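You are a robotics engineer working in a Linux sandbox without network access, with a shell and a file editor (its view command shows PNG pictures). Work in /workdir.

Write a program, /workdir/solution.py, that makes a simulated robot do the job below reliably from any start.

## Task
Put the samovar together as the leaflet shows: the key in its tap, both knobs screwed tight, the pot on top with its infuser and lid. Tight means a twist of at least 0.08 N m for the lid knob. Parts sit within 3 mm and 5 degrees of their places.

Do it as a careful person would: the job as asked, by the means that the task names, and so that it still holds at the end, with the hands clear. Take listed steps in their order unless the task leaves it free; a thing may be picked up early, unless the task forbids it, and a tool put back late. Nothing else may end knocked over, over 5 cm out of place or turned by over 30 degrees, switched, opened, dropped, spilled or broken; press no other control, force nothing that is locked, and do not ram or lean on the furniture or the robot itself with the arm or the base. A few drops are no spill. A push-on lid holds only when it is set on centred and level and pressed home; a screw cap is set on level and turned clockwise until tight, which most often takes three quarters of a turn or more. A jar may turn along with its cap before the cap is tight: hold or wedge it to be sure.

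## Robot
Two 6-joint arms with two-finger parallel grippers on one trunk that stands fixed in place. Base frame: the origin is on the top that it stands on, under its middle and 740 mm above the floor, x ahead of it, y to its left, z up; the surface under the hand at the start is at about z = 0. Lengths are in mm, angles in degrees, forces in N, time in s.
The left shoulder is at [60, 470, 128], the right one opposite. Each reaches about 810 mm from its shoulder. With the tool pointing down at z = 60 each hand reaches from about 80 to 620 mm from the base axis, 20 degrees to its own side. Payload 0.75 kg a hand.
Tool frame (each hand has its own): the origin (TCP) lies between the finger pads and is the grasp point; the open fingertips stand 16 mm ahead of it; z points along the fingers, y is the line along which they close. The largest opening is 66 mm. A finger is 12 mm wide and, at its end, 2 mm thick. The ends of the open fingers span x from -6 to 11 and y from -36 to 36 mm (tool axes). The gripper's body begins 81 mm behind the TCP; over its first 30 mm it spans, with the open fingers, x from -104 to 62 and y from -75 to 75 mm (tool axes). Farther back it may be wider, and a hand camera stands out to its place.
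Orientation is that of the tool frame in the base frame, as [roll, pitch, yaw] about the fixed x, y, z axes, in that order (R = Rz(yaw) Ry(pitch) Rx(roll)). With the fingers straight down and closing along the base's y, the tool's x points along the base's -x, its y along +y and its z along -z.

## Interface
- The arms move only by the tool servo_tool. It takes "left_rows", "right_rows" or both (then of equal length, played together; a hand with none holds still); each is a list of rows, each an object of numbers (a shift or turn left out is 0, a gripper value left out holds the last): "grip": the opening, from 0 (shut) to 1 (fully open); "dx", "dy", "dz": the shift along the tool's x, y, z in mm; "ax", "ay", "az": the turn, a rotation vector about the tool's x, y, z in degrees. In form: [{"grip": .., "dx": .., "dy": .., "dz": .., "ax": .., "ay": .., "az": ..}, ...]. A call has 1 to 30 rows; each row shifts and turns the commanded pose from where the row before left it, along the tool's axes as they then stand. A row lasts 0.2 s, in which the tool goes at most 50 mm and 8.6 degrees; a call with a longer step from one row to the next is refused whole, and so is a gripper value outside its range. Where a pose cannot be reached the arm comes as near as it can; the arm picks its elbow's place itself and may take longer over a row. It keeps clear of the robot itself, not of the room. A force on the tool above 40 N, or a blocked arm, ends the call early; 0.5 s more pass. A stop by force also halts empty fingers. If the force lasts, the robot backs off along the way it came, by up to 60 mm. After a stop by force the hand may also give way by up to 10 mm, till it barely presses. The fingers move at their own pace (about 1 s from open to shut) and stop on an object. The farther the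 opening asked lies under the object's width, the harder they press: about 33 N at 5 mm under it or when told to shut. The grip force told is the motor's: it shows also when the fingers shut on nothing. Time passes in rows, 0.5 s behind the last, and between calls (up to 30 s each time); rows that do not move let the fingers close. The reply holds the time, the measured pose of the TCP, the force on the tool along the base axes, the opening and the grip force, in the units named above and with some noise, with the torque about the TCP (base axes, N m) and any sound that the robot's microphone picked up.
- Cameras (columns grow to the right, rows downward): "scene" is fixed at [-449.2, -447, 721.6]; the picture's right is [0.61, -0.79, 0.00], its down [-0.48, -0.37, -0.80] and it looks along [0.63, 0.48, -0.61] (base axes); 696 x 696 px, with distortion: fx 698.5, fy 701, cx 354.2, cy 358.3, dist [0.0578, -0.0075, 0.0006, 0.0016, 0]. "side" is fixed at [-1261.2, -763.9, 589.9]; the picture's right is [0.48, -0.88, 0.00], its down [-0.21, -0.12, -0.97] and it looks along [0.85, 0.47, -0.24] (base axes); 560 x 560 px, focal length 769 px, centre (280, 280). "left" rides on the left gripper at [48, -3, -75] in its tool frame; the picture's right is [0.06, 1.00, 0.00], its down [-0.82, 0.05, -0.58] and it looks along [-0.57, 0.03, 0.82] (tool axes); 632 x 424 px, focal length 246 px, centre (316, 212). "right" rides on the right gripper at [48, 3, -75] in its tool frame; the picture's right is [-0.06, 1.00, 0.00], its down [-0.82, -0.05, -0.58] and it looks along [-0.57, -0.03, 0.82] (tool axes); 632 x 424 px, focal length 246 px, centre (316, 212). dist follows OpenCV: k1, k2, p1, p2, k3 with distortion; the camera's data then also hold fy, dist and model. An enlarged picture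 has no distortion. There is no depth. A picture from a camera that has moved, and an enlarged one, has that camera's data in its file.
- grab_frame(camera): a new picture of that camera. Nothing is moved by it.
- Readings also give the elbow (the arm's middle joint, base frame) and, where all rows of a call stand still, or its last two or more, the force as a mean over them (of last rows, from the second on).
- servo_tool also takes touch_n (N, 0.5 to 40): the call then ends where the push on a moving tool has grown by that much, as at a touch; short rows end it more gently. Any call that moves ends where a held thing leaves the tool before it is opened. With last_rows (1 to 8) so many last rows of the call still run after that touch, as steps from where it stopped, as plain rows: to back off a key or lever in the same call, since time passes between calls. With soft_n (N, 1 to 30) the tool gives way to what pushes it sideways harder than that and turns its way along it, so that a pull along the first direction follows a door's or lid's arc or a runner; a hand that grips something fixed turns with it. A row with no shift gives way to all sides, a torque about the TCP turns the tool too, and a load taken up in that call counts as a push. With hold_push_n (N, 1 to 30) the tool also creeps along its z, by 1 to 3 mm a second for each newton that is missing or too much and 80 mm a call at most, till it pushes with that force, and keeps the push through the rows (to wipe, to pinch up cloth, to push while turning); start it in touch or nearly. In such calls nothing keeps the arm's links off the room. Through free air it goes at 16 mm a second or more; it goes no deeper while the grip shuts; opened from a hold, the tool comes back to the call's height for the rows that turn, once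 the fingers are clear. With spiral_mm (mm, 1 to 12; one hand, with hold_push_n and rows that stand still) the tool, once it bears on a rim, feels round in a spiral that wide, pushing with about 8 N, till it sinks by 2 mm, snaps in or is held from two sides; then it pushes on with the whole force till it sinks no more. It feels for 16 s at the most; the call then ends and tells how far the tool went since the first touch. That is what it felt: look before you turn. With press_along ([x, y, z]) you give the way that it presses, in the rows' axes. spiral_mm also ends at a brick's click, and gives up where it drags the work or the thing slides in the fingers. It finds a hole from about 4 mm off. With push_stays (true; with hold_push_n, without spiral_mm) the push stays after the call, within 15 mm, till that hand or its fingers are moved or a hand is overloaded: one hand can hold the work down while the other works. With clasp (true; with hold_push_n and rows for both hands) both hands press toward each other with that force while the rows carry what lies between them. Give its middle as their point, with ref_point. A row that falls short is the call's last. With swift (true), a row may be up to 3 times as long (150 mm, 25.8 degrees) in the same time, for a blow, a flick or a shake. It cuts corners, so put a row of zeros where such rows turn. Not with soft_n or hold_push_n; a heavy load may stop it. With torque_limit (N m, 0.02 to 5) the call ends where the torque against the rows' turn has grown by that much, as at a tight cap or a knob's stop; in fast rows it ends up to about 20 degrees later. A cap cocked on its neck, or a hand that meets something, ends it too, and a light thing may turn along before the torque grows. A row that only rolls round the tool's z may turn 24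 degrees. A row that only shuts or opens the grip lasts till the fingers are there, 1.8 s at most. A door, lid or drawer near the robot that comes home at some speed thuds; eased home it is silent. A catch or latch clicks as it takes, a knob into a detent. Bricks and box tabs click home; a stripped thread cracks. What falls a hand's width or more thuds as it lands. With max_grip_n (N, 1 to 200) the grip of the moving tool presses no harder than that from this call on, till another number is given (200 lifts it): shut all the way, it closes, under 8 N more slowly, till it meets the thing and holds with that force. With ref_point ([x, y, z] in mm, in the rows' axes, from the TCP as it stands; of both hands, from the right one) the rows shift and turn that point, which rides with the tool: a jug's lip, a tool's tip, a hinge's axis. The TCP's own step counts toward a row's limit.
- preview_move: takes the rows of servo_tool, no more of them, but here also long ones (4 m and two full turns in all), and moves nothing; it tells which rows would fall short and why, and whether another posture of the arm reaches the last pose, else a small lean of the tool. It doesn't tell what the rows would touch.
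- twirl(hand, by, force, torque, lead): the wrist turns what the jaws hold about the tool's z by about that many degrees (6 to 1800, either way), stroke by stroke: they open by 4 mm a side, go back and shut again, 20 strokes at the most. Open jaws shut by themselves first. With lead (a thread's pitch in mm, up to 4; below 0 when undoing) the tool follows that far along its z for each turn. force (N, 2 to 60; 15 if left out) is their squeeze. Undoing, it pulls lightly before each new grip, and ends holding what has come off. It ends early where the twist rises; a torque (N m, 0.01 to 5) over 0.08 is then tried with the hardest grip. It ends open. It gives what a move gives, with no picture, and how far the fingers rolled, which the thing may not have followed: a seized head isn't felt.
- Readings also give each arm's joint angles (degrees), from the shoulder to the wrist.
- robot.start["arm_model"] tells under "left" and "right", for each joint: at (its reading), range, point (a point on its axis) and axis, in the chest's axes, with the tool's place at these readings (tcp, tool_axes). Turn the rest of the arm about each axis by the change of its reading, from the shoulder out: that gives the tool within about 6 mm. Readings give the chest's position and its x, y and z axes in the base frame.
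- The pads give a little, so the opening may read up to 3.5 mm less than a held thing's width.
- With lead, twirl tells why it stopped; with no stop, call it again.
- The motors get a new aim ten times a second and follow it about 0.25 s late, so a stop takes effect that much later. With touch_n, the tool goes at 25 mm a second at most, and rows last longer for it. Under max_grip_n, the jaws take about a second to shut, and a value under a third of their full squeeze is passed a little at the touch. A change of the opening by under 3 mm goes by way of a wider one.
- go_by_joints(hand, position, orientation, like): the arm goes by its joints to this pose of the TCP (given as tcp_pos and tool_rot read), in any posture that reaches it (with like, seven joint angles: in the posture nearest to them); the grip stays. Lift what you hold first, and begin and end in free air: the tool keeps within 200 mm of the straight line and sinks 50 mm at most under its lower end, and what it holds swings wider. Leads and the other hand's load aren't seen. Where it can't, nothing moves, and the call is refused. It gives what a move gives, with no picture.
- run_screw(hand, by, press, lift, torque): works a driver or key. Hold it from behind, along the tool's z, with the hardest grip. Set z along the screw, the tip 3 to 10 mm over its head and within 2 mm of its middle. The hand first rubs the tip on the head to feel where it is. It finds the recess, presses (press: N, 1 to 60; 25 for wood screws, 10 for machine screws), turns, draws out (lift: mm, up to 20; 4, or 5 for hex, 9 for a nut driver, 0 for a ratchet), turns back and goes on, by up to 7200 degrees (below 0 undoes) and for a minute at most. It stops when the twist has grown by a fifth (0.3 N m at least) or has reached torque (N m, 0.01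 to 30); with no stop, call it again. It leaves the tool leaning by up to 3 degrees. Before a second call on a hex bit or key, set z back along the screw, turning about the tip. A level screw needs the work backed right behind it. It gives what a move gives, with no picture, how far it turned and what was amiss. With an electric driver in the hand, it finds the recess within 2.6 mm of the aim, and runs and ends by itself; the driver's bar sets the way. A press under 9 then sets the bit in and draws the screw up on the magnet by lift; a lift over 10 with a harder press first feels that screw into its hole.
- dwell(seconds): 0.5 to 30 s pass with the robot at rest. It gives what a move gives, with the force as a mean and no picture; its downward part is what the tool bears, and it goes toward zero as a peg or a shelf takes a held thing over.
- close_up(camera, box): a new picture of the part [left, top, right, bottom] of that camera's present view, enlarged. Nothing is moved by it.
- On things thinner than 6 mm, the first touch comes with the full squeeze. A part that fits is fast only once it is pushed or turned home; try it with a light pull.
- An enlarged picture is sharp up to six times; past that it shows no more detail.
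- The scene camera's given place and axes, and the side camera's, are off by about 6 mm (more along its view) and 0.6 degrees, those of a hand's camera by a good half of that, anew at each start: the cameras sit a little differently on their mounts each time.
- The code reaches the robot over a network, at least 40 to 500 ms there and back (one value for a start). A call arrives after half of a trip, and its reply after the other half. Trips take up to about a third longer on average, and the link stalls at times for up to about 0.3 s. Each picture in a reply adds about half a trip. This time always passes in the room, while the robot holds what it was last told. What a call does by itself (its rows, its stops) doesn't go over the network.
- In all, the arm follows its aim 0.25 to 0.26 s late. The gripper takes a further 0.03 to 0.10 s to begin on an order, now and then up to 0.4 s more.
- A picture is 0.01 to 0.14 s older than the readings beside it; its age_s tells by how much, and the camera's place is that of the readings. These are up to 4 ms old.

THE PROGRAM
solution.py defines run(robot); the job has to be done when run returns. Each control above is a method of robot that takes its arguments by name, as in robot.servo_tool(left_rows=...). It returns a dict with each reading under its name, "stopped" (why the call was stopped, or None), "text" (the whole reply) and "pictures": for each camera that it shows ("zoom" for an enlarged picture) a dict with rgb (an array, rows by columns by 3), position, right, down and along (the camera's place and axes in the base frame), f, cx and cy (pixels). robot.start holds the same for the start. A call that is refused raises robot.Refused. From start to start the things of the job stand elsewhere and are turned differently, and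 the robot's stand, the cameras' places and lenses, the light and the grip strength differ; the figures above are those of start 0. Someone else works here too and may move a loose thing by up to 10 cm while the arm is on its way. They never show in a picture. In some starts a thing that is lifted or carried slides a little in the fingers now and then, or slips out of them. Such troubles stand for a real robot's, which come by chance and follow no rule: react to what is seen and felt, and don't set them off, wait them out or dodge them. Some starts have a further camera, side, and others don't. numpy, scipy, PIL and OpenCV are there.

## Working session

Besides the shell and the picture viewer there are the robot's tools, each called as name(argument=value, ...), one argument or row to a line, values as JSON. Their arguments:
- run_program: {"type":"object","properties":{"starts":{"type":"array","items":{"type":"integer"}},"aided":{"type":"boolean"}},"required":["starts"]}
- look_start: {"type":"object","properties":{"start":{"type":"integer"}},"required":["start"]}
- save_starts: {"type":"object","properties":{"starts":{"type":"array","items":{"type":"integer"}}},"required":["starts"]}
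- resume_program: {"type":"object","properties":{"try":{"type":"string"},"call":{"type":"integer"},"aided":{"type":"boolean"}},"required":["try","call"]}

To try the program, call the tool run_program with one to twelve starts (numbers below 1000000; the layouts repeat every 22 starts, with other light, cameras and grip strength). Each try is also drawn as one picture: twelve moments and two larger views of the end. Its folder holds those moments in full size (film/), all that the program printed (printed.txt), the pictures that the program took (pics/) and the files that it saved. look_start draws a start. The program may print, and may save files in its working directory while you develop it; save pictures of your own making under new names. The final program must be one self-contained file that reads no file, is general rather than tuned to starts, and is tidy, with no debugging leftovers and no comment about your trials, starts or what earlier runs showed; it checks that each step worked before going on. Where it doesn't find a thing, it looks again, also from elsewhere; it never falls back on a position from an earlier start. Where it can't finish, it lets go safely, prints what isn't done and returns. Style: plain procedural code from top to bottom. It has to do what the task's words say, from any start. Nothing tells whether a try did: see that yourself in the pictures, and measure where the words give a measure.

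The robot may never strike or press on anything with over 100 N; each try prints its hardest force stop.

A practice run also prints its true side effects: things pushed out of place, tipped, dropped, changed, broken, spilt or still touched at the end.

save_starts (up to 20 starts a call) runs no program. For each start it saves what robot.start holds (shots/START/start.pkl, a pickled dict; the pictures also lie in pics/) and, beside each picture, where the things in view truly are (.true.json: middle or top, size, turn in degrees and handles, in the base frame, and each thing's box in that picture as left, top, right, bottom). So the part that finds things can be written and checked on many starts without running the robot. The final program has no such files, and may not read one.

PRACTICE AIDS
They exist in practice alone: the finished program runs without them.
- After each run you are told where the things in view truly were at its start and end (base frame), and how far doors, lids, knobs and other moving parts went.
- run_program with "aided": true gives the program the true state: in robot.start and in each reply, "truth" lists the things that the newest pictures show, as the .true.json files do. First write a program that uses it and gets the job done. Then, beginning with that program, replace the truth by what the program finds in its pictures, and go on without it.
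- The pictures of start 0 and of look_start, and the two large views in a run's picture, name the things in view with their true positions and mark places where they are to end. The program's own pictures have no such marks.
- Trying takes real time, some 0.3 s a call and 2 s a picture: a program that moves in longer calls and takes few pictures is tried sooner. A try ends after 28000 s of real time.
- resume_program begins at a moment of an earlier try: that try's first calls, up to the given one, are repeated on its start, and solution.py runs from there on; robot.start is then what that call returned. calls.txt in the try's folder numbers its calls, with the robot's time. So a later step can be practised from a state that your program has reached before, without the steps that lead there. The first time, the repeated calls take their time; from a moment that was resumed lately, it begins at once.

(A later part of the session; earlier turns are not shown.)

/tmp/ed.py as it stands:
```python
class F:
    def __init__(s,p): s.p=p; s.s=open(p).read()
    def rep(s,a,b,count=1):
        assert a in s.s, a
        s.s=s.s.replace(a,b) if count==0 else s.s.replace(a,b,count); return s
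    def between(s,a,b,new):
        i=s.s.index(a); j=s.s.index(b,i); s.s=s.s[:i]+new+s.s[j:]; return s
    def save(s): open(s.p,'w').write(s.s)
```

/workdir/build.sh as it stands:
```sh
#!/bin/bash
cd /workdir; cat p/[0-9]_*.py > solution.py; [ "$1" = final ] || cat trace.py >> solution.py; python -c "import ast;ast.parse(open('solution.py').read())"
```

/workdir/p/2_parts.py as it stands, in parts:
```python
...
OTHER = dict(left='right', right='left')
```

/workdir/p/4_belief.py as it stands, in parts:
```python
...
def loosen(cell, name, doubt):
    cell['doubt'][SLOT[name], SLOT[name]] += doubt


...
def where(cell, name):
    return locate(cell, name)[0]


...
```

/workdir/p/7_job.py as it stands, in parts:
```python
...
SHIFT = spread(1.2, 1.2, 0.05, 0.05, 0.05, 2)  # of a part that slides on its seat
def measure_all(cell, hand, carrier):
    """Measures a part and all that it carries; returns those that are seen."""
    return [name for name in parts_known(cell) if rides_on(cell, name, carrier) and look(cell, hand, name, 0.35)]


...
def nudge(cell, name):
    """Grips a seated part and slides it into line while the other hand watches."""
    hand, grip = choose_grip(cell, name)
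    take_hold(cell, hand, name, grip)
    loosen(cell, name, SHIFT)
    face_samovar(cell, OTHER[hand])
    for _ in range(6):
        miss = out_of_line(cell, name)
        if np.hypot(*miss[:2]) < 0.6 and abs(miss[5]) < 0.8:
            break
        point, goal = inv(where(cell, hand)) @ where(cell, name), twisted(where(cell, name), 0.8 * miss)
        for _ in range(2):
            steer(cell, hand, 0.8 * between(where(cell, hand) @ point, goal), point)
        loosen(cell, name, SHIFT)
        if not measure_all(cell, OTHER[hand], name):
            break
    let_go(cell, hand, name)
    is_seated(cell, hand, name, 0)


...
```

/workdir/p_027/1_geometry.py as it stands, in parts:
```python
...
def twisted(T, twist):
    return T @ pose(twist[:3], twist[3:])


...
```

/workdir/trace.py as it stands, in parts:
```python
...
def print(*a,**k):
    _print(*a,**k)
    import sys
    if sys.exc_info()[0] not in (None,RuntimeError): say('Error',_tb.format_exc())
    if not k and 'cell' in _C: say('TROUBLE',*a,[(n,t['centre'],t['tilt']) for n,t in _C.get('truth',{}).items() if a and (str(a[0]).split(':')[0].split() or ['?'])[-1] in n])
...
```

run_program(
  starts=[16,22,27,29,36],
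  aided=true,
)

```text
start 16: the program ran to its end; ended at 1326 s after 940 calls; force stops 0; side effects: none; picture: runs/028_start16/film.png
truly, at the start (base frame, mm): brass samovar middle [202.0, 37.0, 92.0], turned -91.0 degrees; tap key middle [59.0, 234.0, 38.0], turned -89.0 degrees; samovar lid middle [208.0, 293.0, 26.0], turned -89.0 degrees; samovar crown middle [93.0, -321.0, 24.0], turned -76.0 degrees; flowered samovar pot middle [242.0, -248.0, 44.0], turned -76.0 degrees; tea infuser middle [124.0, -217.0, 26.0], turned -76.0 degrees; china pot lid middle [187.0, -331.0, 21.0], turned -76.0 degrees; lid knob middle [71.0, 350.0, 18.0], turned -89.0 degrees; lid knob middle [73.0, 295.0, 18.0], turned -89.0 degrees; samovar leaflet middle [505.0, 251.0, 133.0], turned -82.0 degrees; green tray middle [158.0, 292.0, 15.0], turned -89.0 degrees; green tray middle [162.0, -267.0, 7.0], turned -76.0 degrees
truly, at the end (base frame, mm): brass samovar middle [204.0, 37.0, 92.0], turned -91.0 degrees; tap key middle [125.0, 39.0, 110.0], turned 89.0 degrees; samovar lid middle [241.0, 37.0, 198.0], turned -92.0 degrees; samovar crown middle [241.0, 37.0, 217.0], turned 18.0 degrees; flowered samovar pot middle [240.0, 34.0, 260.0], turned -91.0 degrees; tea infuser middle [240.0, 35.0, 280.0], turned -163.0 degrees; china pot lid middle [240.0, 36.0, 312.0], turned -136.0 degrees; lid knob middle [239.0, -19.0, 200.0], turned -179.0 degrees; lid knob middle [243.0, 93.0, 200.0], turned -65.0 degrees; green tray middle [162.0, -267.0, 7.0], turned -76.0 degrees; green tray middle [158.0, 292.0, 15.0], turned -89.0 degrees; samovar leaflet middle [505.0, 251.0, 133.0], turned -82.0 degrees
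The samovar is put together.

start 22: the program ran to its end; ended at 1235 s after 937 calls; force stops 0; side effects: none; picture: runs/028_start22/film.png
truly, at the start (base frame, mm): brass samovar middle [208.0, 15.0, 92.0], turned -90.0 degrees; tap key middle [74.0, 215.0, 38.0], turned -86.0 degrees; samovar lid middle [220.0, 279.0, 26.0], turned -86.0 degrees; samovar crown middle [93.0, -288.0, 24.0], turned -86.0 degrees; flowered samovar pot middle [253.0, -243.0, 44.0], turned -86.0 degrees; tea infuser middle [142.0, -191.0, 26.0], turned -86.0 degrees; china pot lid middle [183.0, -315.0, 21.0], turned -86.0 degrees; lid knob middle [81.0, 330.0, 18.0], turned -86.0 degrees; lid knob middle [85.0, 275.0, 18.0], turned -86.0 degrees; samovar leaflet middle [488.0, 320.0, 133.0], turned -104.0 degrees; green tray middle [171.0, -247.0, 7.0], turned -86.0 degrees; green tray middle [170.0, 276.0, 15.0], turned -86.0 degrees
truly, at the end (base frame, mm): brass samovar middle [209.0, 15.0, 92.0], turned -89.0 degrees; tap key middle [129.0, 15.0, 110.0], turned 91.0 degrees; samovar lid middle [247.0, 16.0, 198.0], turned -90.0 degrees; samovar crown middle [247.0, 16.0, 217.0], turned 25.0 degrees; flowered samovar pot middle [246.0, 15.0, 260.0], turned -90.0 degrees; tea infuser middle [245.0, 16.0, 280.0], turned 175.0 degrees; china pot lid middle [245.0, 15.0, 312.0], turned -156.0 degrees; lid knob middle [247.0, -40.0, 200.0], turned 75.0 degrees; lid knob middle [247.0, 72.0, 200.0], turned -84.0 degrees; green tray middle [170.0, 276.0, 15.0], turned -87.0 degrees; green tray middle [171.0, -247.0, 7.0], turned -86.0 degrees; samovar leaflet middle [488.0, 320.0, 133.0], turned -104.0 degrees
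The samovar is put together.

start 27: the program ran to its end; ended at 1332 s after 851 calls; force stops 0; side effects: none; picture: runs/028_start27/film.png
truly, at the start (base frame, mm): brass samovar middle [202.0, 2.0, 92.0], turned -88.0 degrees; tap key middle [34.0, 212.0, 38.0], turned -92.0 degrees; samovar lid middle [186.0, 262.0, 26.0], turned -92.0 degrees; samovar crown middle [75.0, -297.0, 24.0], turned -90.0 degrees; flowered samovar pot middle [237.0, -264.0, 44.0], turned -90.0 degrees; tea infuser middle [131.0, -204.0, 26.0], turned -90.0 degrees; china pot lid middle [163.0, -331.0, 21.0], turned -90.0 degrees; lid knob middle [52.0, 327.0, 18.0], turned -92.0 degrees; lid knob middle [51.0, 272.0, 18.0], turned -92.0 degrees; samovar leaflet middle [491.0, 345.0, 133.0], turned -94.0 degrees; green tray middle [155.0, -262.0, 7.0], turned -90.0 degrees; green tray middle [136.0, 264.0, 15.0], turned -92.0 degrees
truly, at the end (base frame, mm): brass samovar middle [205.0, 2.0, 92.0], turned -89.0 degrees; tap key middle [126.0, -1.0, 110.0], turned 92.0 degrees; samovar lid middle [243.0, 4.0, 198.0], turned -89.0 degrees; samovar crown middle [243.0, 4.0, 217.0], turned 23.0 degrees; flowered samovar pot middle [241.0, 2.0, 260.0], turned -89.0 degrees; tea infuser middle [242.0, 3.0, 280.0], turned 162.0 degrees; china pot lid middle [242.0, 2.0, 312.0], turned 172.0 degrees; lid knob middle [242.0, 60.0, 200.0], turned 89.0 degrees; lid knob middle [244.0, -52.0, 200.0], turned 30.0 degrees; green tray middle [155.0, -262.0, 7.0], turned -90.0 degrees; green tray middle [135.0, 265.0, 15.0], turned -92.0 degrees; samovar leaflet middle [491.0, 345.0, 133.0], turned -94.0 degrees
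The samovar is put together.

start 29: the program ran to its end; ended at 1306 s after 850 calls; force stops 0; side effects: none; picture: runs/028_start29/film.png
truly, at the start (base frame, mm): brass samovar middle [210.0, 9.0, 92.0], turned -90.0 degrees; tap key middle [34.0, 204.0, 38.0], turned -81.0 degrees; samovar lid middle [174.0, 281.0, 26.0], turned -81.0 degrees; samovar crown middle [78.0, -270.0, 24.0], turned -94.0 degrees; flowered samovar pot middle [242.0, -248.0, 44.0], turned -94.0 degrees; tea infuser middle [139.0, -181.0, 26.0], turned -94.0 degrees; china pot lid middle [164.0, -309.0, 21.0], turned -94.0 degrees; lid knob middle [32.0, 320.0, 18.0], turned -81.0 degrees; lid knob middle [40.0, 266.0, 18.0], turned -81.0 degrees; green tray middle [160.0, -241.0, 7.0], turned -94.0 degrees; green tray middle [125.0, 274.0, 15.0], turned -81.0 degrees; samovar leaflet middle [504.0, 319.0, 133.0], turned -78.0 degrees
truly, at the end (base frame, mm): brass samovar middle [213.0, 8.0, 92.0], turned -93.0 degrees; tap key middle [134.0, 12.0, 110.0], turned 87.0 degrees; samovar lid middle [249.0, 7.0, 198.0], turned -94.0 degrees; samovar crown middle [248.0, 7.0, 217.0], turned 13.0 degrees; flowered samovar pot middle [249.0, 5.0, 260.0], turned -94.0 degrees; tea infuser middle [250.0, 6.0, 280.0], turned 173.0 degrees; china pot lid middle [250.0, 6.0, 312.0], turned 4.0 degrees; lid knob middle [253.0, 62.0, 200.0], turned 84.0 degrees; lid knob middle [244.0, -49.0, 200.0], turned 39.0 degrees; green tray middle [125.0, 274.0, 15.0], turned -81.0 degrees; green tray middle [160.0, -241.0, 7.0], turned -94.0 degrees; samovar leaflet middle [504.0, 319.0, 133.0], turned -78.0 degrees
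The samovar is put together.

start 36: the program ran to its end; ended at 1372 s after 1007 calls; force stops 0; side effects: none; picture: runs/028_start36/film.png
truly, at the start (base frame, mm): brass samovar middle [197.0, -5.0, 92.0], turned -88.0 degrees; tap key middle [60.0, 212.0, 38.0], turned -93.0 degrees; samovar lid middle [213.0, 259.0, 26.0], turned -93.0 degrees; samovar crown middle [105.0, -303.0, 24.0], turned -86.0 degrees; flowered samovar pot middle [264.0, -258.0, 44.0], turned -86.0 degrees; tea infuser middle [153.0, -206.0, 26.0], turned -86.0 degrees; china pot lid middle [195.0, -330.0, 21.0], turned -86.0 degrees; lid knob middle [81.0, 326.0, 18.0], turned -93.0 degrees; lid knob middle [78.0, 271.0, 18.0], turned -93.0 degrees; samovar leaflet middle [513.0, 306.0, 133.0], turned -81.0 degrees; green tray middle [182.0, -262.0, 7.0], turned -86.0 degrees; green tray middle [163.0, 262.0, 15.0], turned -93.0 degrees
truly, at the end (base frame, mm): brass samovar middle [198.0, -4.0, 92.0], turned -88.0 degrees; tap key middle [118.0, -8.0, 110.0], turned -88.0 degrees; samovar lid middle [234.0, -2.0, 198.0], turned -88.0 degrees; samovar crown middle [235.0, -2.0, 217.0], turned -176.0 degrees; flowered samovar pot middle [233.0, -3.0, 260.0], turned -88.0 degrees; tea infuser middle [233.0, -1.0, 280.0], turned 173.0 degrees; china pot lid middle [234.0, -1.0, 312.0], turned -161.0 degrees; lid knob middle [232.0, 54.0, 200.0], turned 62.0 degrees; lid knob middle [236.0, -58.0, 200.0], turned 14.0 degrees; green tray middle [182.0, -262.0, 7.0], turned -86.0 degrees; green tray middle [163.0, 262.0, 15.0], turned -93.0 degrees; samovar leaflet middle [513.0, 306.0, 133.0], turned -81.0 degrees
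The samovar is put together.
```

```bash
cd /workdir; for s in 16 22 27 29 36; do echo == $s; grep -hE "LINE|nudge|TROUBLE|Error" runs/028_start$s/trace.txt | cut -c1-190 | head -40; done | sed -E 's/crown [-0-9.,]+ \([-0-9.,]+\) \| //' | head -130
```

```text
== 16
[281] LINE lid True lid 0.2,-1.2/0.4 (-1.0,-1.3/2)
[441] LINE lid True lid -1.5,0.1/-2.2 (-0.6,0.7/-3)
[457] LINE lid True lid -1.2,0.2/-3.1 (-0.6,0.7/-3)
[475]   nudge lid -1.2,-0.1/-2.4 (-0.6,0.7/-3)
[479]   nudge lid -0.8,0.7/-0.9 (0.4,0.7/-2)
[483]   nudge lid -0.3,0.9/-0.3 (0.4,0.7/-1)
[487]   nudge lid 0.0,0.8/0.3 (0.4,0.7/-1)
[491]   nudge lid 0.1,0.7/0.3 (0.4,0.7/-1)
[495]   nudge lid 0.2,0.6/0.2 (0.4,0.7/-1)
[518] LINE lid True lid 0.6,0.2/-0.9 (0.4,0.7/-1)
[702] LINE pot True lid -1.5,0.6/-0.9 (-0.6,0.7/-1) | pot -3.3,1.1/0.3 (-2.7,1.7/0) | infuser -3.8,1.6 (-3.7,2.6)
[730]   nudge lid -1.5,0.7/-0.6 (-0.6,0.7/-1) | pot -2.9,1.5/0.3 (-1.7,1.7/0) | infuser -3.8,1.7 (-2.7,1.7)
[734]   nudge lid -1.5,0.7/-0.6 (-0.6,0.7/-1) | pot -2.4,0.8/0.1 (-1.6,0.7/0) | infuser -3.3,1.0 (-1.6,0.7)
[738]   nudge lid -1.5,0.7/-0.6 (-0.6,0.7/-1) | pot -1.1,0.5/0.8 (1.4,-0.3/-1) | infuser -2.1,0.7 (0.4,-0.3)
[742]   nudge lid -1.5,0.7/-0.6 (-0.6,0.7/-1) | pot 0.4,-0.1/-0.2 (1.4,-0.3/-1) | infuser -0.6,0.1 (1.4,-0.3)
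[764] LINE pot True lid -0.9,0.6/-0.9 (-0.6,0.7/-1) | pot 0.9,-0.7/-0.6 (1.4,-0.3/-1) | infuser 0.8,-0.8 (1.4,-0.3)
[826] LINE pot lid True lid -1.5,0.8/-0.7 (-0.6,0.7/-1) | pot -0.6,-0.6/-0.9 (1.4,-0.3/-1) | infuser -0.8,-0.5 (0.4,-0.3) | pot lid -1.4,-0.1 (-0.6,0.7)
[853]   nudge lid -1.3,0.8/-0.4 (-0.6,0.7/-1) | pot 0.7,-0.2/-0.3 (1.4,-0.3/-1) | infuser 0.3,-0.2 (0.4,-0.3) | pot lid -1.9,-0.1 (-0.6,-0.3)
[856]   nudge lid -1.3,0.8/-0.4 (-0.6,0.7/-1) | pot 0.8,-0.3/-0.3 (1.4,-0.3/-1) | infuser 0.3,-0.3 (0.4,-0.3) | pot lid -1.8,0.1 (0.4,-0.3)
[859]   nudge lid -1.2,0.8/-0.4 (-0.6,0.7/-1) | pot 0.9,-0.3/-0.3 (1.4,-0.3/-1) | infuser 0.4,-0.3 (0.4,-0.3) | pot lid -1.7,-0.2 (1.4,-1.3)
[862]   nudge lid -1.2,0.7/-0.4 (-0.6,0.7/-1) | pot 0.9,-0.3/-0.3 (1.4,-0.3/-1) | infuser 0.5,-0.3 (2.4,-0.3) | pot lid -0.3,0.4 (3.4,-0.2)
[865]   nudge lid -1.2,0.7/-0.4 (-0.6,0.7/-1) | pot 0.9,-0.3/-0.3 (1.4,-0.3/0) | infuser 0.5,-0.3 (2.4,-0.3) | pot lid 0.5,0.3 (3.4,-0.2)
[885] LINE pot lid True lid -1.0,0.7/-0.7 (-0.6,0.7/-1) | pot 0.7,-0.8/-0.1 (1.4,-0.3/0) | infuser 1.1,-0.8 (2.4,-0.3) | pot lid 2.2,-0.6 (2.4,-0.3)
[910]   nudge lid -1.1,0.8/-0.4 (-0.6,0.7/-1) | pot 1.3,-0.4/0.1 (1.4,-0.3/0) | infuser 1.7,-0.4 (2.4,-0.3) | pot lid 2.0,-0.6 (2.4,-1.3)
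[913]   nudge lid -1.1,0.8/-0.4 (-0.6,0.7/-1) | pot 1.3,-0.4/0.1 (1.4,-0.3/0) | infuser 1.7,-0.4 (2.4,-0.3) | pot lid 1.6,-0.2 (2.4,-0.3)
[916]   nudge lid -1.1,0.8/-0.4 (-0.6,0.7/-1) | pot 1.3,-0.4/0.1 (1.4,-0.3/0) | infuser 1.7,-0.4 (2.4,-0.3) | pot lid 1.6,-0.3 (1.4,-0.3)
[919]   nudge lid -1.1,0.8/-0.4 (-0.6,0.7/-1) | pot 1.2,-0.4/0.1 (1.4,-0.3/0) | infuser 1.6,-0.4 (1.4,-0.3) | pot lid 0.8,-0.3 (0.4,-0.3)
[938] LINE pot lid True lid -0.9,0.7/-1.0 (-0.6,0.7/-1) | pot -0.1,-0.8/-0.0 (1.4,-0.3/0) | infuser -0.1,-0.8 (1.4,-0.3) | pot lid -0.1,-0.8 (0.4,-0.3)
[940] TROUBLE The samovar is put together. []
== 22
[239] LINE lid True lid -0.7,-0.5/2.6 (-1.0,-0.3/3)
[414] LINE lid True lid -0.9,0.7/0.3 (-0.4,0.7/-1)
[430] LINE lid True lid -0.8,0.7/-0.4 (-0.4,0.7/-1)
[452]   nudge lid -0.6,0.6/0.2 (-0.4,0.7/-1)
[456]   nudge lid -0.3,0.8/-0.1 (-0.4,0.7/-1)
[460]   nudge lid -0.0,0.8/-0.1 (-0.4,0.7/-1)
[464]   nudge lid 0.0,0.2/-0.2 (-0.4,0.7/-1)
[483] LINE lid True lid 0.2,0.8/-0.5 (0.6,0.7/-1)
[677] LINE pot True lid -0.2,1.5/-0.6 (-0.3,1.7/-1) | pot -1.1,2.8/0.8 (-1.3,3.7/0) | infuser -1.1,3.2 (-1.3,3.7)
[698]   nudge lid -0.3,1.5/-0.4 (-0.3,1.7/-1) | pot -1.0,2.2/0.9 (-0.3,2.7/0) | infuser -1.2,2.6 (-0.3,2.7)
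[702]   nudge lid -0.3,1.5/-0.4 (-0.3,1.7/-1) | pot -0.6,2.1/0.9 (-0.3,2.7/0) | infuser -0.9,2.4 (-0.3,2.7)
[706]   nudge lid -0.3,1.5/-0.4 (-0.3,1.7/-1) | pot -0.1,1.3/0.4 (0.7,1.7/-1) | infuser -0.4,1.5 (0.7,1.7)
[710]   nudge lid -0.3,1.5/-0.4 (-0.3,1.7/-1) | pot 0.5,0.9/0.2 (0.7,1.7/-1) | infuser 0.2,1.1 (0.7,1.7)
[714]   nudge lid -0.3,1.5/-0.4 (-0.3,1.7/-1) | pot 0.7,-0.5/1.9 (0.6,-0.3/-1) | infuser 0.3,-0.4 (0.6,-0.3)
[718]   nudge lid -0.3,1.5/-0.4 (-0.3,1.7/-1) | pot 1.4,-1.2/0.7 (0.6,-0.3/-3) | infuser 0.9,-1.1 (0.6,-0.3)
[744] LINE pot True lid -0.3,1.7/-0.4 (-0.3,1.7/-1) | pot 1.0,-0.7/-2.6 (1.6,-0.3/-3) | infuser 1.1,-0.9 (0.6,-0.3)
[768]   nudge lid -0.4,1.7/-0.2 (-0.3,1.7/-1) | pot 1.0,-0.9/-1.9 (1.6,-1.3/-3) | infuser 1.1,-1.0 (1.6,-1.3)
[772]   nudge lid -0.4,1.7/-0.2 (-0.3,1.7/-1) | pot 0.9,-0.4/-0.8 (0.6,-0.3/-2) | infuser 0.8,-0.5 (0.6,-0.3)
[776]   nudge lid -0.4,1.7/-0.2 (-0.3,1.7/-1) | pot 0.9,-0.4/-0.4 (0.6,-0.3/-1) | infuser 0.8,-0.5 (0.6,-0.3)
[780]   nudge lid -0.4,1.7/-0.2 (-0.3,1.7/-1) | pot 0.3,-0.1/0.7 (-0.4,0.7/-1) | infuser 0.1,-0.2 (-0.4,0.7)
[802] LINE pot True lid -0.2,1.5/-0.4 (-0.3,1.7/-1) | pot -0.7,-0.1/0.2 (-0.4,0.7/-1) | infuser -0.7,0.1 (-0.4,0.7)
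[882] LINE pot lid True lid 0.1,1.5/-0.6 (-0.3,1.7/-1) | pot -0.7,0.2/-0.1 (-0.4,0.7/-1) | infuser -0.8,0.6 (-1.3,1.7) | pot lid -1.2,1.7 (-1.3,1.7)
[907]   nudge lid -0.2,1.5/-0.3 (-0.3,1.7/-1) | pot -0.8,0.1/0.2 (-0.4,0.7/-1) | infuser -0.8,0.6 (-1.4,0.7) | pot lid -1.4,1.4 (-0.3,1.7)
[910]   nudge lid -0.2,1.5/-0.3 (-0.3,1.7/-1) | pot -0.7,0.1/0.2 (-0.4,0.7/-1) | infuser -0.8,0.6 (-0.4,0.7) | pot lid -0.9,0.8 (0.6,0.7)
[913]   nudge lid -0.2,1.5/-0.3 (-0.3,1.7/-1) | pot -0.7,0.1/0.2 (-0.4,0.7/0) | infuser -0.8,0.6 (-0.4,-0.3) | pot lid -0.6,0.1 (0.6,-0.3)
[916]   nudge lid -0.2,1.5/-0.3 (-0.3,1.7/-1) | pot -0.7,0.1/0.2 (-0.4,0.7/-1) | infuser -0.8,0.5 (0.6,-0.3) | pot lid -0.4,-0.3 (0.6,-0.3)
[935] LINE pot lid True lid 0.1,1.4/-0.5 (-0.3,1.7/-1) | pot -0.5,-0.2/-0.5 (-0.4,0.7/-1) | infuser -0.0,-0.4 (-0.4,-0.3) | pot lid 1.3,-0.8 (0.6,-0.3)
[937] TROUBLE The samovar is put together. []
== 27
[263] LINE lid True lid -0.2,0.2/-0.7 (-1.1,-0.2/1)
[415] LINE lid True lid -1.7,0.1/-0.5 (-1.4,0.7/-1)
[431] LINE lid True lid -1.7,0.1/-1.1 (-1.4,0.7/-1)
[448]   nudge lid -2.9,0.1/-0.2 (-2.4,-0.3/-1)
[452]   nudge lid -2.0,0.6/-0.2 (-0.4,0.7/-1)
[456]   nudge lid -0.5,0.4/0.1 (0.6,-0.3/0)
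[460]   nudge lid -0.0,0.5/-0.1 (0.6,-0.3/0)
[479] LINE lid True lid 0.9,0.3/-0.6 (0.6,0.7/0)
[683] LINE pot True lid -0.8,1.1/-0.5 (-1.3,1.7/0) | pot -1.8,2.9/-0.0 (-2.3,3.7/0) | infuser -1.8,2.4 (-2.3,2.7)
[707]   nudge lid -1.1,1.1/-0.1 (-1.3,1.7/0) | pot -1.7,3.0/0.5 (-2.3,3.7/0) | infuser -1.7,2.6 (-2.3,3.7)
[711]   nudge lid -1.1,1.1/-0.0 (-1.3,1.7/0) | pot -0.8,1.2/0.3 (-1.3,1.7/0) | infuser -0.8,0.9 (-1.3,1.7)
[715]   nudge lid -1.1,1.1/-0.1 (-1.3,1.7/0) | pot 0.1,-0.3/-0.3 (-0.4,-0.3/0) | infuser 0.0,-0.6 (-0.4,-0.3)
[735] LINE pot True lid -0.0,0.8/-1.0 (-1.3,1.7/0) | pot 0.5,-0.6/-1.4 (-0.4,-0.3/0) | infuser 1.0,-0.6 (-0.4,-0.3)
[796] LINE pot lid True lid -1.1,1.1/-0.4 (-1.3,1.7/0) | pot -1.1,-0.6/-1.2 (-0.4,-0.3/0) | infuser -1.1,-0.2 (-0.4,0.7) | pot lid -1.1,0.8 (-1.3,1.7)
[822]   nudge lid -1.3,1.1/-0.1 (-1.3,1.7/0) | pot -0.8,-0.5/-0.6 (-0.4,-0.3/0) | infuser -0.8,-0.1 (-0.4,0.7) | pot lid -1.2,0.8 (-1.3,1.7)
[825]   nudge lid -1.3,1.1/-0.1 (-1.3,1.7/0) | pot -0.9,-0.5/-0.6 (-0.4,-0.3/0) | infuser -0.8,-0.1 (-0.4,0.7) | pot lid -0.9,0.9 (-0.3,1.7)
[828]   nudge lid -1.3,1.1/-0.1 (-1.3,1.7/0) | pot -0.9,-0.5/-0.6 (-0.4,-0.3/0) | infuser -0.8,-0.2 (-0.4,0.7) | pot lid -0.6,0.6 (-0.4,0.7)
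[831]   nudge lid -1.3,1.1/-0.1 (-1.3,1.7/0) | pot -0.9,-0.5/-0.6 (-0.4,-0.3/0) | infuser -0.8,-0.2 (-0.4,0.7) | pot lid -0.2,0.3 (0.6,0.7)
[849] LINE pot lid True lid -0.2,0.9/-0.9 (-1.3,1.7/0) | pot -0.1,-0.4/-1.4 (-0.4,-0.3/0) | infuser 0.3,-0.3 (-0.4,0.7) | pot lid 1.2,0.1 (0.6,0.7)
[851] TROUBLE The samovar is put together. []
== 29
[275] LINE lid True lid -0.6,-0.2/-2.3 (-1.0,-0.3/-2)
[434] LINE lid True lid 0.7,-0.2/-1.9 (1.1,-0.2/-3)
[450] LINE lid True lid 1.0,-0.2/-2.6 (1.1,-0.2/-3)
[471]   nudge lid 0.5,0.6/-1.9 (1.1,0.8/-3)
[476]   nudge lid 0.5,0.6/-1.2 (1.1,-0.2/-2)
[481]   nudge lid 0.7,0.5/-1.0 (1.1,-0.2/-2)
[486]   nudge lid 0.1,-0.1/-0.3 (0.1,-0.2/-1)
[505] LINE lid True lid 0.4,0.0/-1.3 (0.1,-0.2/-1)
[687] LINE pot True lid -0.3,-0.3/-1.3 (-0.9,-0.3/-1) | pot 0.2,-2.5/0.5 (0.2,-2.2/0) | infuser -0.0,-3.0 (-0.7,-3.3)
[707]   nudge lid -0.4,-0.3/-1.0 (-0.9,-0.3/-1) | pot 0.2,-2.1/1.1 (0.2,-2.2/0) | infuser -0.1,-2.4 (-0.8,-2.3)
[711]   nudge lid -0.4,-0.4/-1.0 (-0.9,-0.3/-1) | pot 0.5,-1.8/0.4 (0.2,-2.2/-1) | infuser 0.1,-2.0 (0.2,-2.2)
[715]   nudge lid -0.5,-0.4/-1.0 (-0.9,-0.3/-1) | pot 0.2,-1.5/0.3 (0.2,-1.2/-1) | infuser -0.2,-1.6 (0.2,-1.2)
[719]   nudge lid -0.5,-0.3/-1.0 (-0.9,-0.3/-1) | pot 0.3,-0.4/-0.3 (0.1,-0.2/-1) | infuser -0.1,-0.4 (0.1,-0.2)
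[742] LINE pot True lid 0.3,-0.4/-1.3 (-0.9,-0.3/-1) | pot 1.4,-0.5/-1.1 (0.1,-0.2/-1) | infuser 0.7,-0.7 (0.1,-0.2)
[801] LINE pot lid True lid -0.6,-0.6/-1.3 (-0.9,-0.3/-1) | pot -0.3,-0.9/-0.9 (0.1,-0.2/-1) | infuser -0.3,-1.3 (0.2,-1.2) | pot lid -0.7,-2.1 (-0.8,-1.3)
[822]   nudge lid -0.5,-0.5/-1.0 (-0.9,-0.3/-1) | pot 0.1,-0.5/-0.6 (0.1,-0.2/-1) | infuser 0.0,-0.9 (0.2,-1.2) | pot lid -0.2,-1.3 (0.2,-1.2)
[825]   nudge lid -0.5,-0.5/-1.0 (-0.9,-0.3/-1) | pot 0.1,-0.5/-0.6 (0.1,-0.2/-1) | infuser 0.0,-0.9 (0.2,-1.2) | pot lid 0.1,-1.1 (0.1,-0.2)
[828]   nudge lid -0.5,-0.5/-1.0 (-0.9,-0.3/-1) | pot 0.1,-0.5/-0.6 (0.1,-0.2/-1) | infuser -0.0,-0.9 (0.1,0.8) | pot lid -0.0,0.2 (0.1,0.8)
[848] LINE pot lid True lid 0.8,-0.2/-1.7 (-0.9,-0.3/-1) | pot 0.8,-0.1/-1.5 (0.1,-0.2/-1) | infuser 0.8,0.3 (0.1,0.8) | pot lid 1.0,1.4 (0.1,0.8)
[850] TROUBLE The samovar is put together. []
== 36
[291] LINE lid True lid -0.3,0.1/5.8 (-0.1,0.8/6)
[445] LINE lid True lid 0.6,-0.3/-2.6 (1.2,-1.3/-3)
[461] LINE lid True lid 0.6,-0.6/-3.6 (1.2,-1.3/-3)
[489]   nudge lid 1.2,-0.1/-3.8 (1.2,-1.3/-3)
[493]   nudge lid 1.0,-0.5/-1.1 (0.2,-1.3/-1)
[497]   nudge lid 0.0,0.6/-0.3 (-0.7,-0.3/0)
[501]   nudge lid -0.0,-0.1/-0.0 (-0.8,-1.3/1)
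[520] LINE lid True lid -0.9,-0.7/0.3 (-0.8,-1.3/1)
[698] LINE pot True lid -1.1,0.2/0.3 (-0.7,-0.3/0) | pot -3.3,1.4/0.4 (-3.7,1.8/1) | infuser -2.9,1.7 (-2.7,1.8)
[724]   nudge lid -1.3,0.1/0.6 (-0.7,-0.3/0) | pot -4.6,1.6/0.9 (-3.7,1.8/1) | infuser -4.4,1.9 (-3.7,1.9)
[728]   nudge lid -1.3,0.0/0.6 (-0.7,-0.3/0) | pot -2.0,-1.0/1.0 (0.2,-1.3/0) | infuser -1.9,-0.5 (0.2,-1.3)
[732]   nudge lid -1.2,0.0/0.6 (-0.7,-0.3/0) | pot -1.0,-1.1/0.4 (0.2,-1.3/-1) | infuser -1.0,-0.5 (0.2,-1.3)
[736]   nudge lid -1.2,0.0/0.6 (-0.7,-0.3/0) | pot -0.7,1.0/0.4 (1.3,0.6/-1) | infuser -0.6,1.6 (1.3,0.7)
[740]   nudge lid -1.2,0.1/0.6 (-0.7,-0.3/0) | pot -0.1,1.3/0.3 (2.3,0.6/-1) | infuser -0.1,1.9 (2.3,0.6)
[744]   nudge lid -1.2,0.1/0.6 (-0.7,-0.3/0) | pot 0.6,1.4/-0.5 (2.3,0.6/-1) | infuser 0.7,2.0 (2.3,0.6)
[769] LINE pot True lid -0.8,0.1/0.2 (-0.7,-0.3/0) | pot 1.8,0.5/-1.3 (2.3,-0.4/-1) | infuser 1.7,0.7 (2.3,0.6)
[791]   nudge lid -0.7,0.1/-0.0 (-0.7,-0.3/0) | pot 2.2,0.6/-1.7 (2.3,0.6/-1) | infuser 2.1,0.7 (2.3,0.6)
[795]   nudge lid -0.8,0.1/-0.0 (-0.7,-0.3/0) | pot 1.1,0.6/-0.6 (1.3,0.6/0) | infuser 1.1,0.8 (1.3,0.7)
[799]   nudge lid -0.8,0.1/-0.0 (-0.7,-0.3/0) | pot 0.1,0.2/-0.2 (0.3,-0.3/1) | infuser 0.2,0.3 (0.3,-0.3)
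[821] LINE pot True lid -1.6,0.1/0.4 (-0.7,-0.3/0) | pot 0.7,-0.7/0.8 (0.3,-0.3/1) | infuser 0.6,-0.8 (0.3,-0.3)
[892] LINE pot lid True lid -1.3,0.3/0.2 (-0.7,-0.3/0) | pot 0.1,0.1/0.4 (0.3,-0.3/1) | infuser -0.2,0.5 (-0.7,0.7) | pot lid -0.9,1.3 (-0.7,0.7)
[921]   nudge lid -1.1,0.3/-0.1 (-0.7,-0.3/0) | pot 0.0,0.1/0.1 (0.3,-0.3/1) | infuser -0.2,0.4 (0.3,0.7) | pot lid 1.1,2.0 (0.3,1.7)
[924]   nudge lid -1.1,0.2/-0.1 (-0.7,-0.3/0) | pot 0.0,0.1/0.1 (0.3,-0.3/1) | infuser -0.3,0.4 (0.3,0.7) | pot lid 1.8,1.3 (-0.7,-0.3)
[927]   nudge lid -1.1,0.2/-0.1 (-0.7,-0.3/0) | pot -0.0,0.1/0.1 (0.3,-0.3/0) | infuser -0.3,0.4 (-0.8,-1.3) | pot lid 1.4,0.8 (-1.8,-1.2)
[930]   nudge lid -1.2,0.2/-0.1 (-0.7,-0.3/0) | pot -0.1,0.1/0.1 (-0.7,-0.3/0) | infuser -0.3,0.3 (-1.8,-1.2) | pot lid 0.7,0.1 (-1.8,-1.2)
[933]   nudge lid -1.2,0.2/-0.1 (-0.7,-0.3/0) | pot -0.1,0.0/0.1 (-0.7,-0.3/0) | infuser -0.3,0.3 (-1.8,-1.2) | pot lid 0.5,-0.1 (-2.8,-1.2)
[954] LINE pot lid True lid -1.3,0.1/0.2 (-0.7,-0.3/0) | pot -1.5,-1.3/-0.5 (-0.8,-1.3/0) | infuser -1.9,-1.4 (-1.8,-1.2) | pot lid -2.7,-1.7 (-2.8,-1.2)
[981]   nudge lid -1.2,0.0/-0.0 (-0.7,-0.3/0) | pot -1.5,-1.2/-0.9 (-0.8,-1.3/0) | infuser -1.9,-1.4 (-1.8,-1.2) | pot lid -1.1,-1.3 (-1.8,-1.2)
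```

```bash
cd /workdir && cat > e1.py <<'E'
from ed import *
f=F('p/7_job.py')
f.rep("""        loosen(cell, name, SHIFT)
        if not measure_all(cell, OTHER[hand], name):
""","""        slid = between(where(cell, name), where(cell, hand) @ point) * (1, 1, 0, 0, 0, 1)
        cell['pose'][name] = twisted(cell['pose'][name], slid)
        loosen(cell, name, SHIFT)
        if not measure_all(cell, OTHER[hand], name):
""")
f.save()
E
PYTHONPATH=. python e1.py 2>&1 | tail -3 && ./build.sh && cat > summ.py <<'E'
import sys,glob,re
for f in sorted(sum((glob.glob(f'/workdir/runs/{r}_start*/trace.txt') for r in sys.argv[1:]),[])):
    L=open(f).read().split('\n'); print('==',f.split('/')[-2],'nudges',sum('nudge' in a and 'nudge' not in b and 'LINE' not in a for a,b in zip([l for l in L if 'nudge' in l or 'LINE' in l],['']+[l for l in L if 'nudge' in l or 'LINE' in l])),'lowered',sum('lowered' in l for l in L))
    for l in [l for l in L if ('TROUBLE' in l and 'put together' not in l) or 'Error' in l or ('!!' in l and 'torque grew' not in l)][:10]: print('   ',l[:170])
    E=[l for l in L if 'LINE' in l]
    if E: print('   ',re.sub(r'(lid|crown|pot|infuser) [-0-9.,/]+ ',r'\1 ',E[-1].split('True')[-1]))
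E
```

```text
(no output)
```

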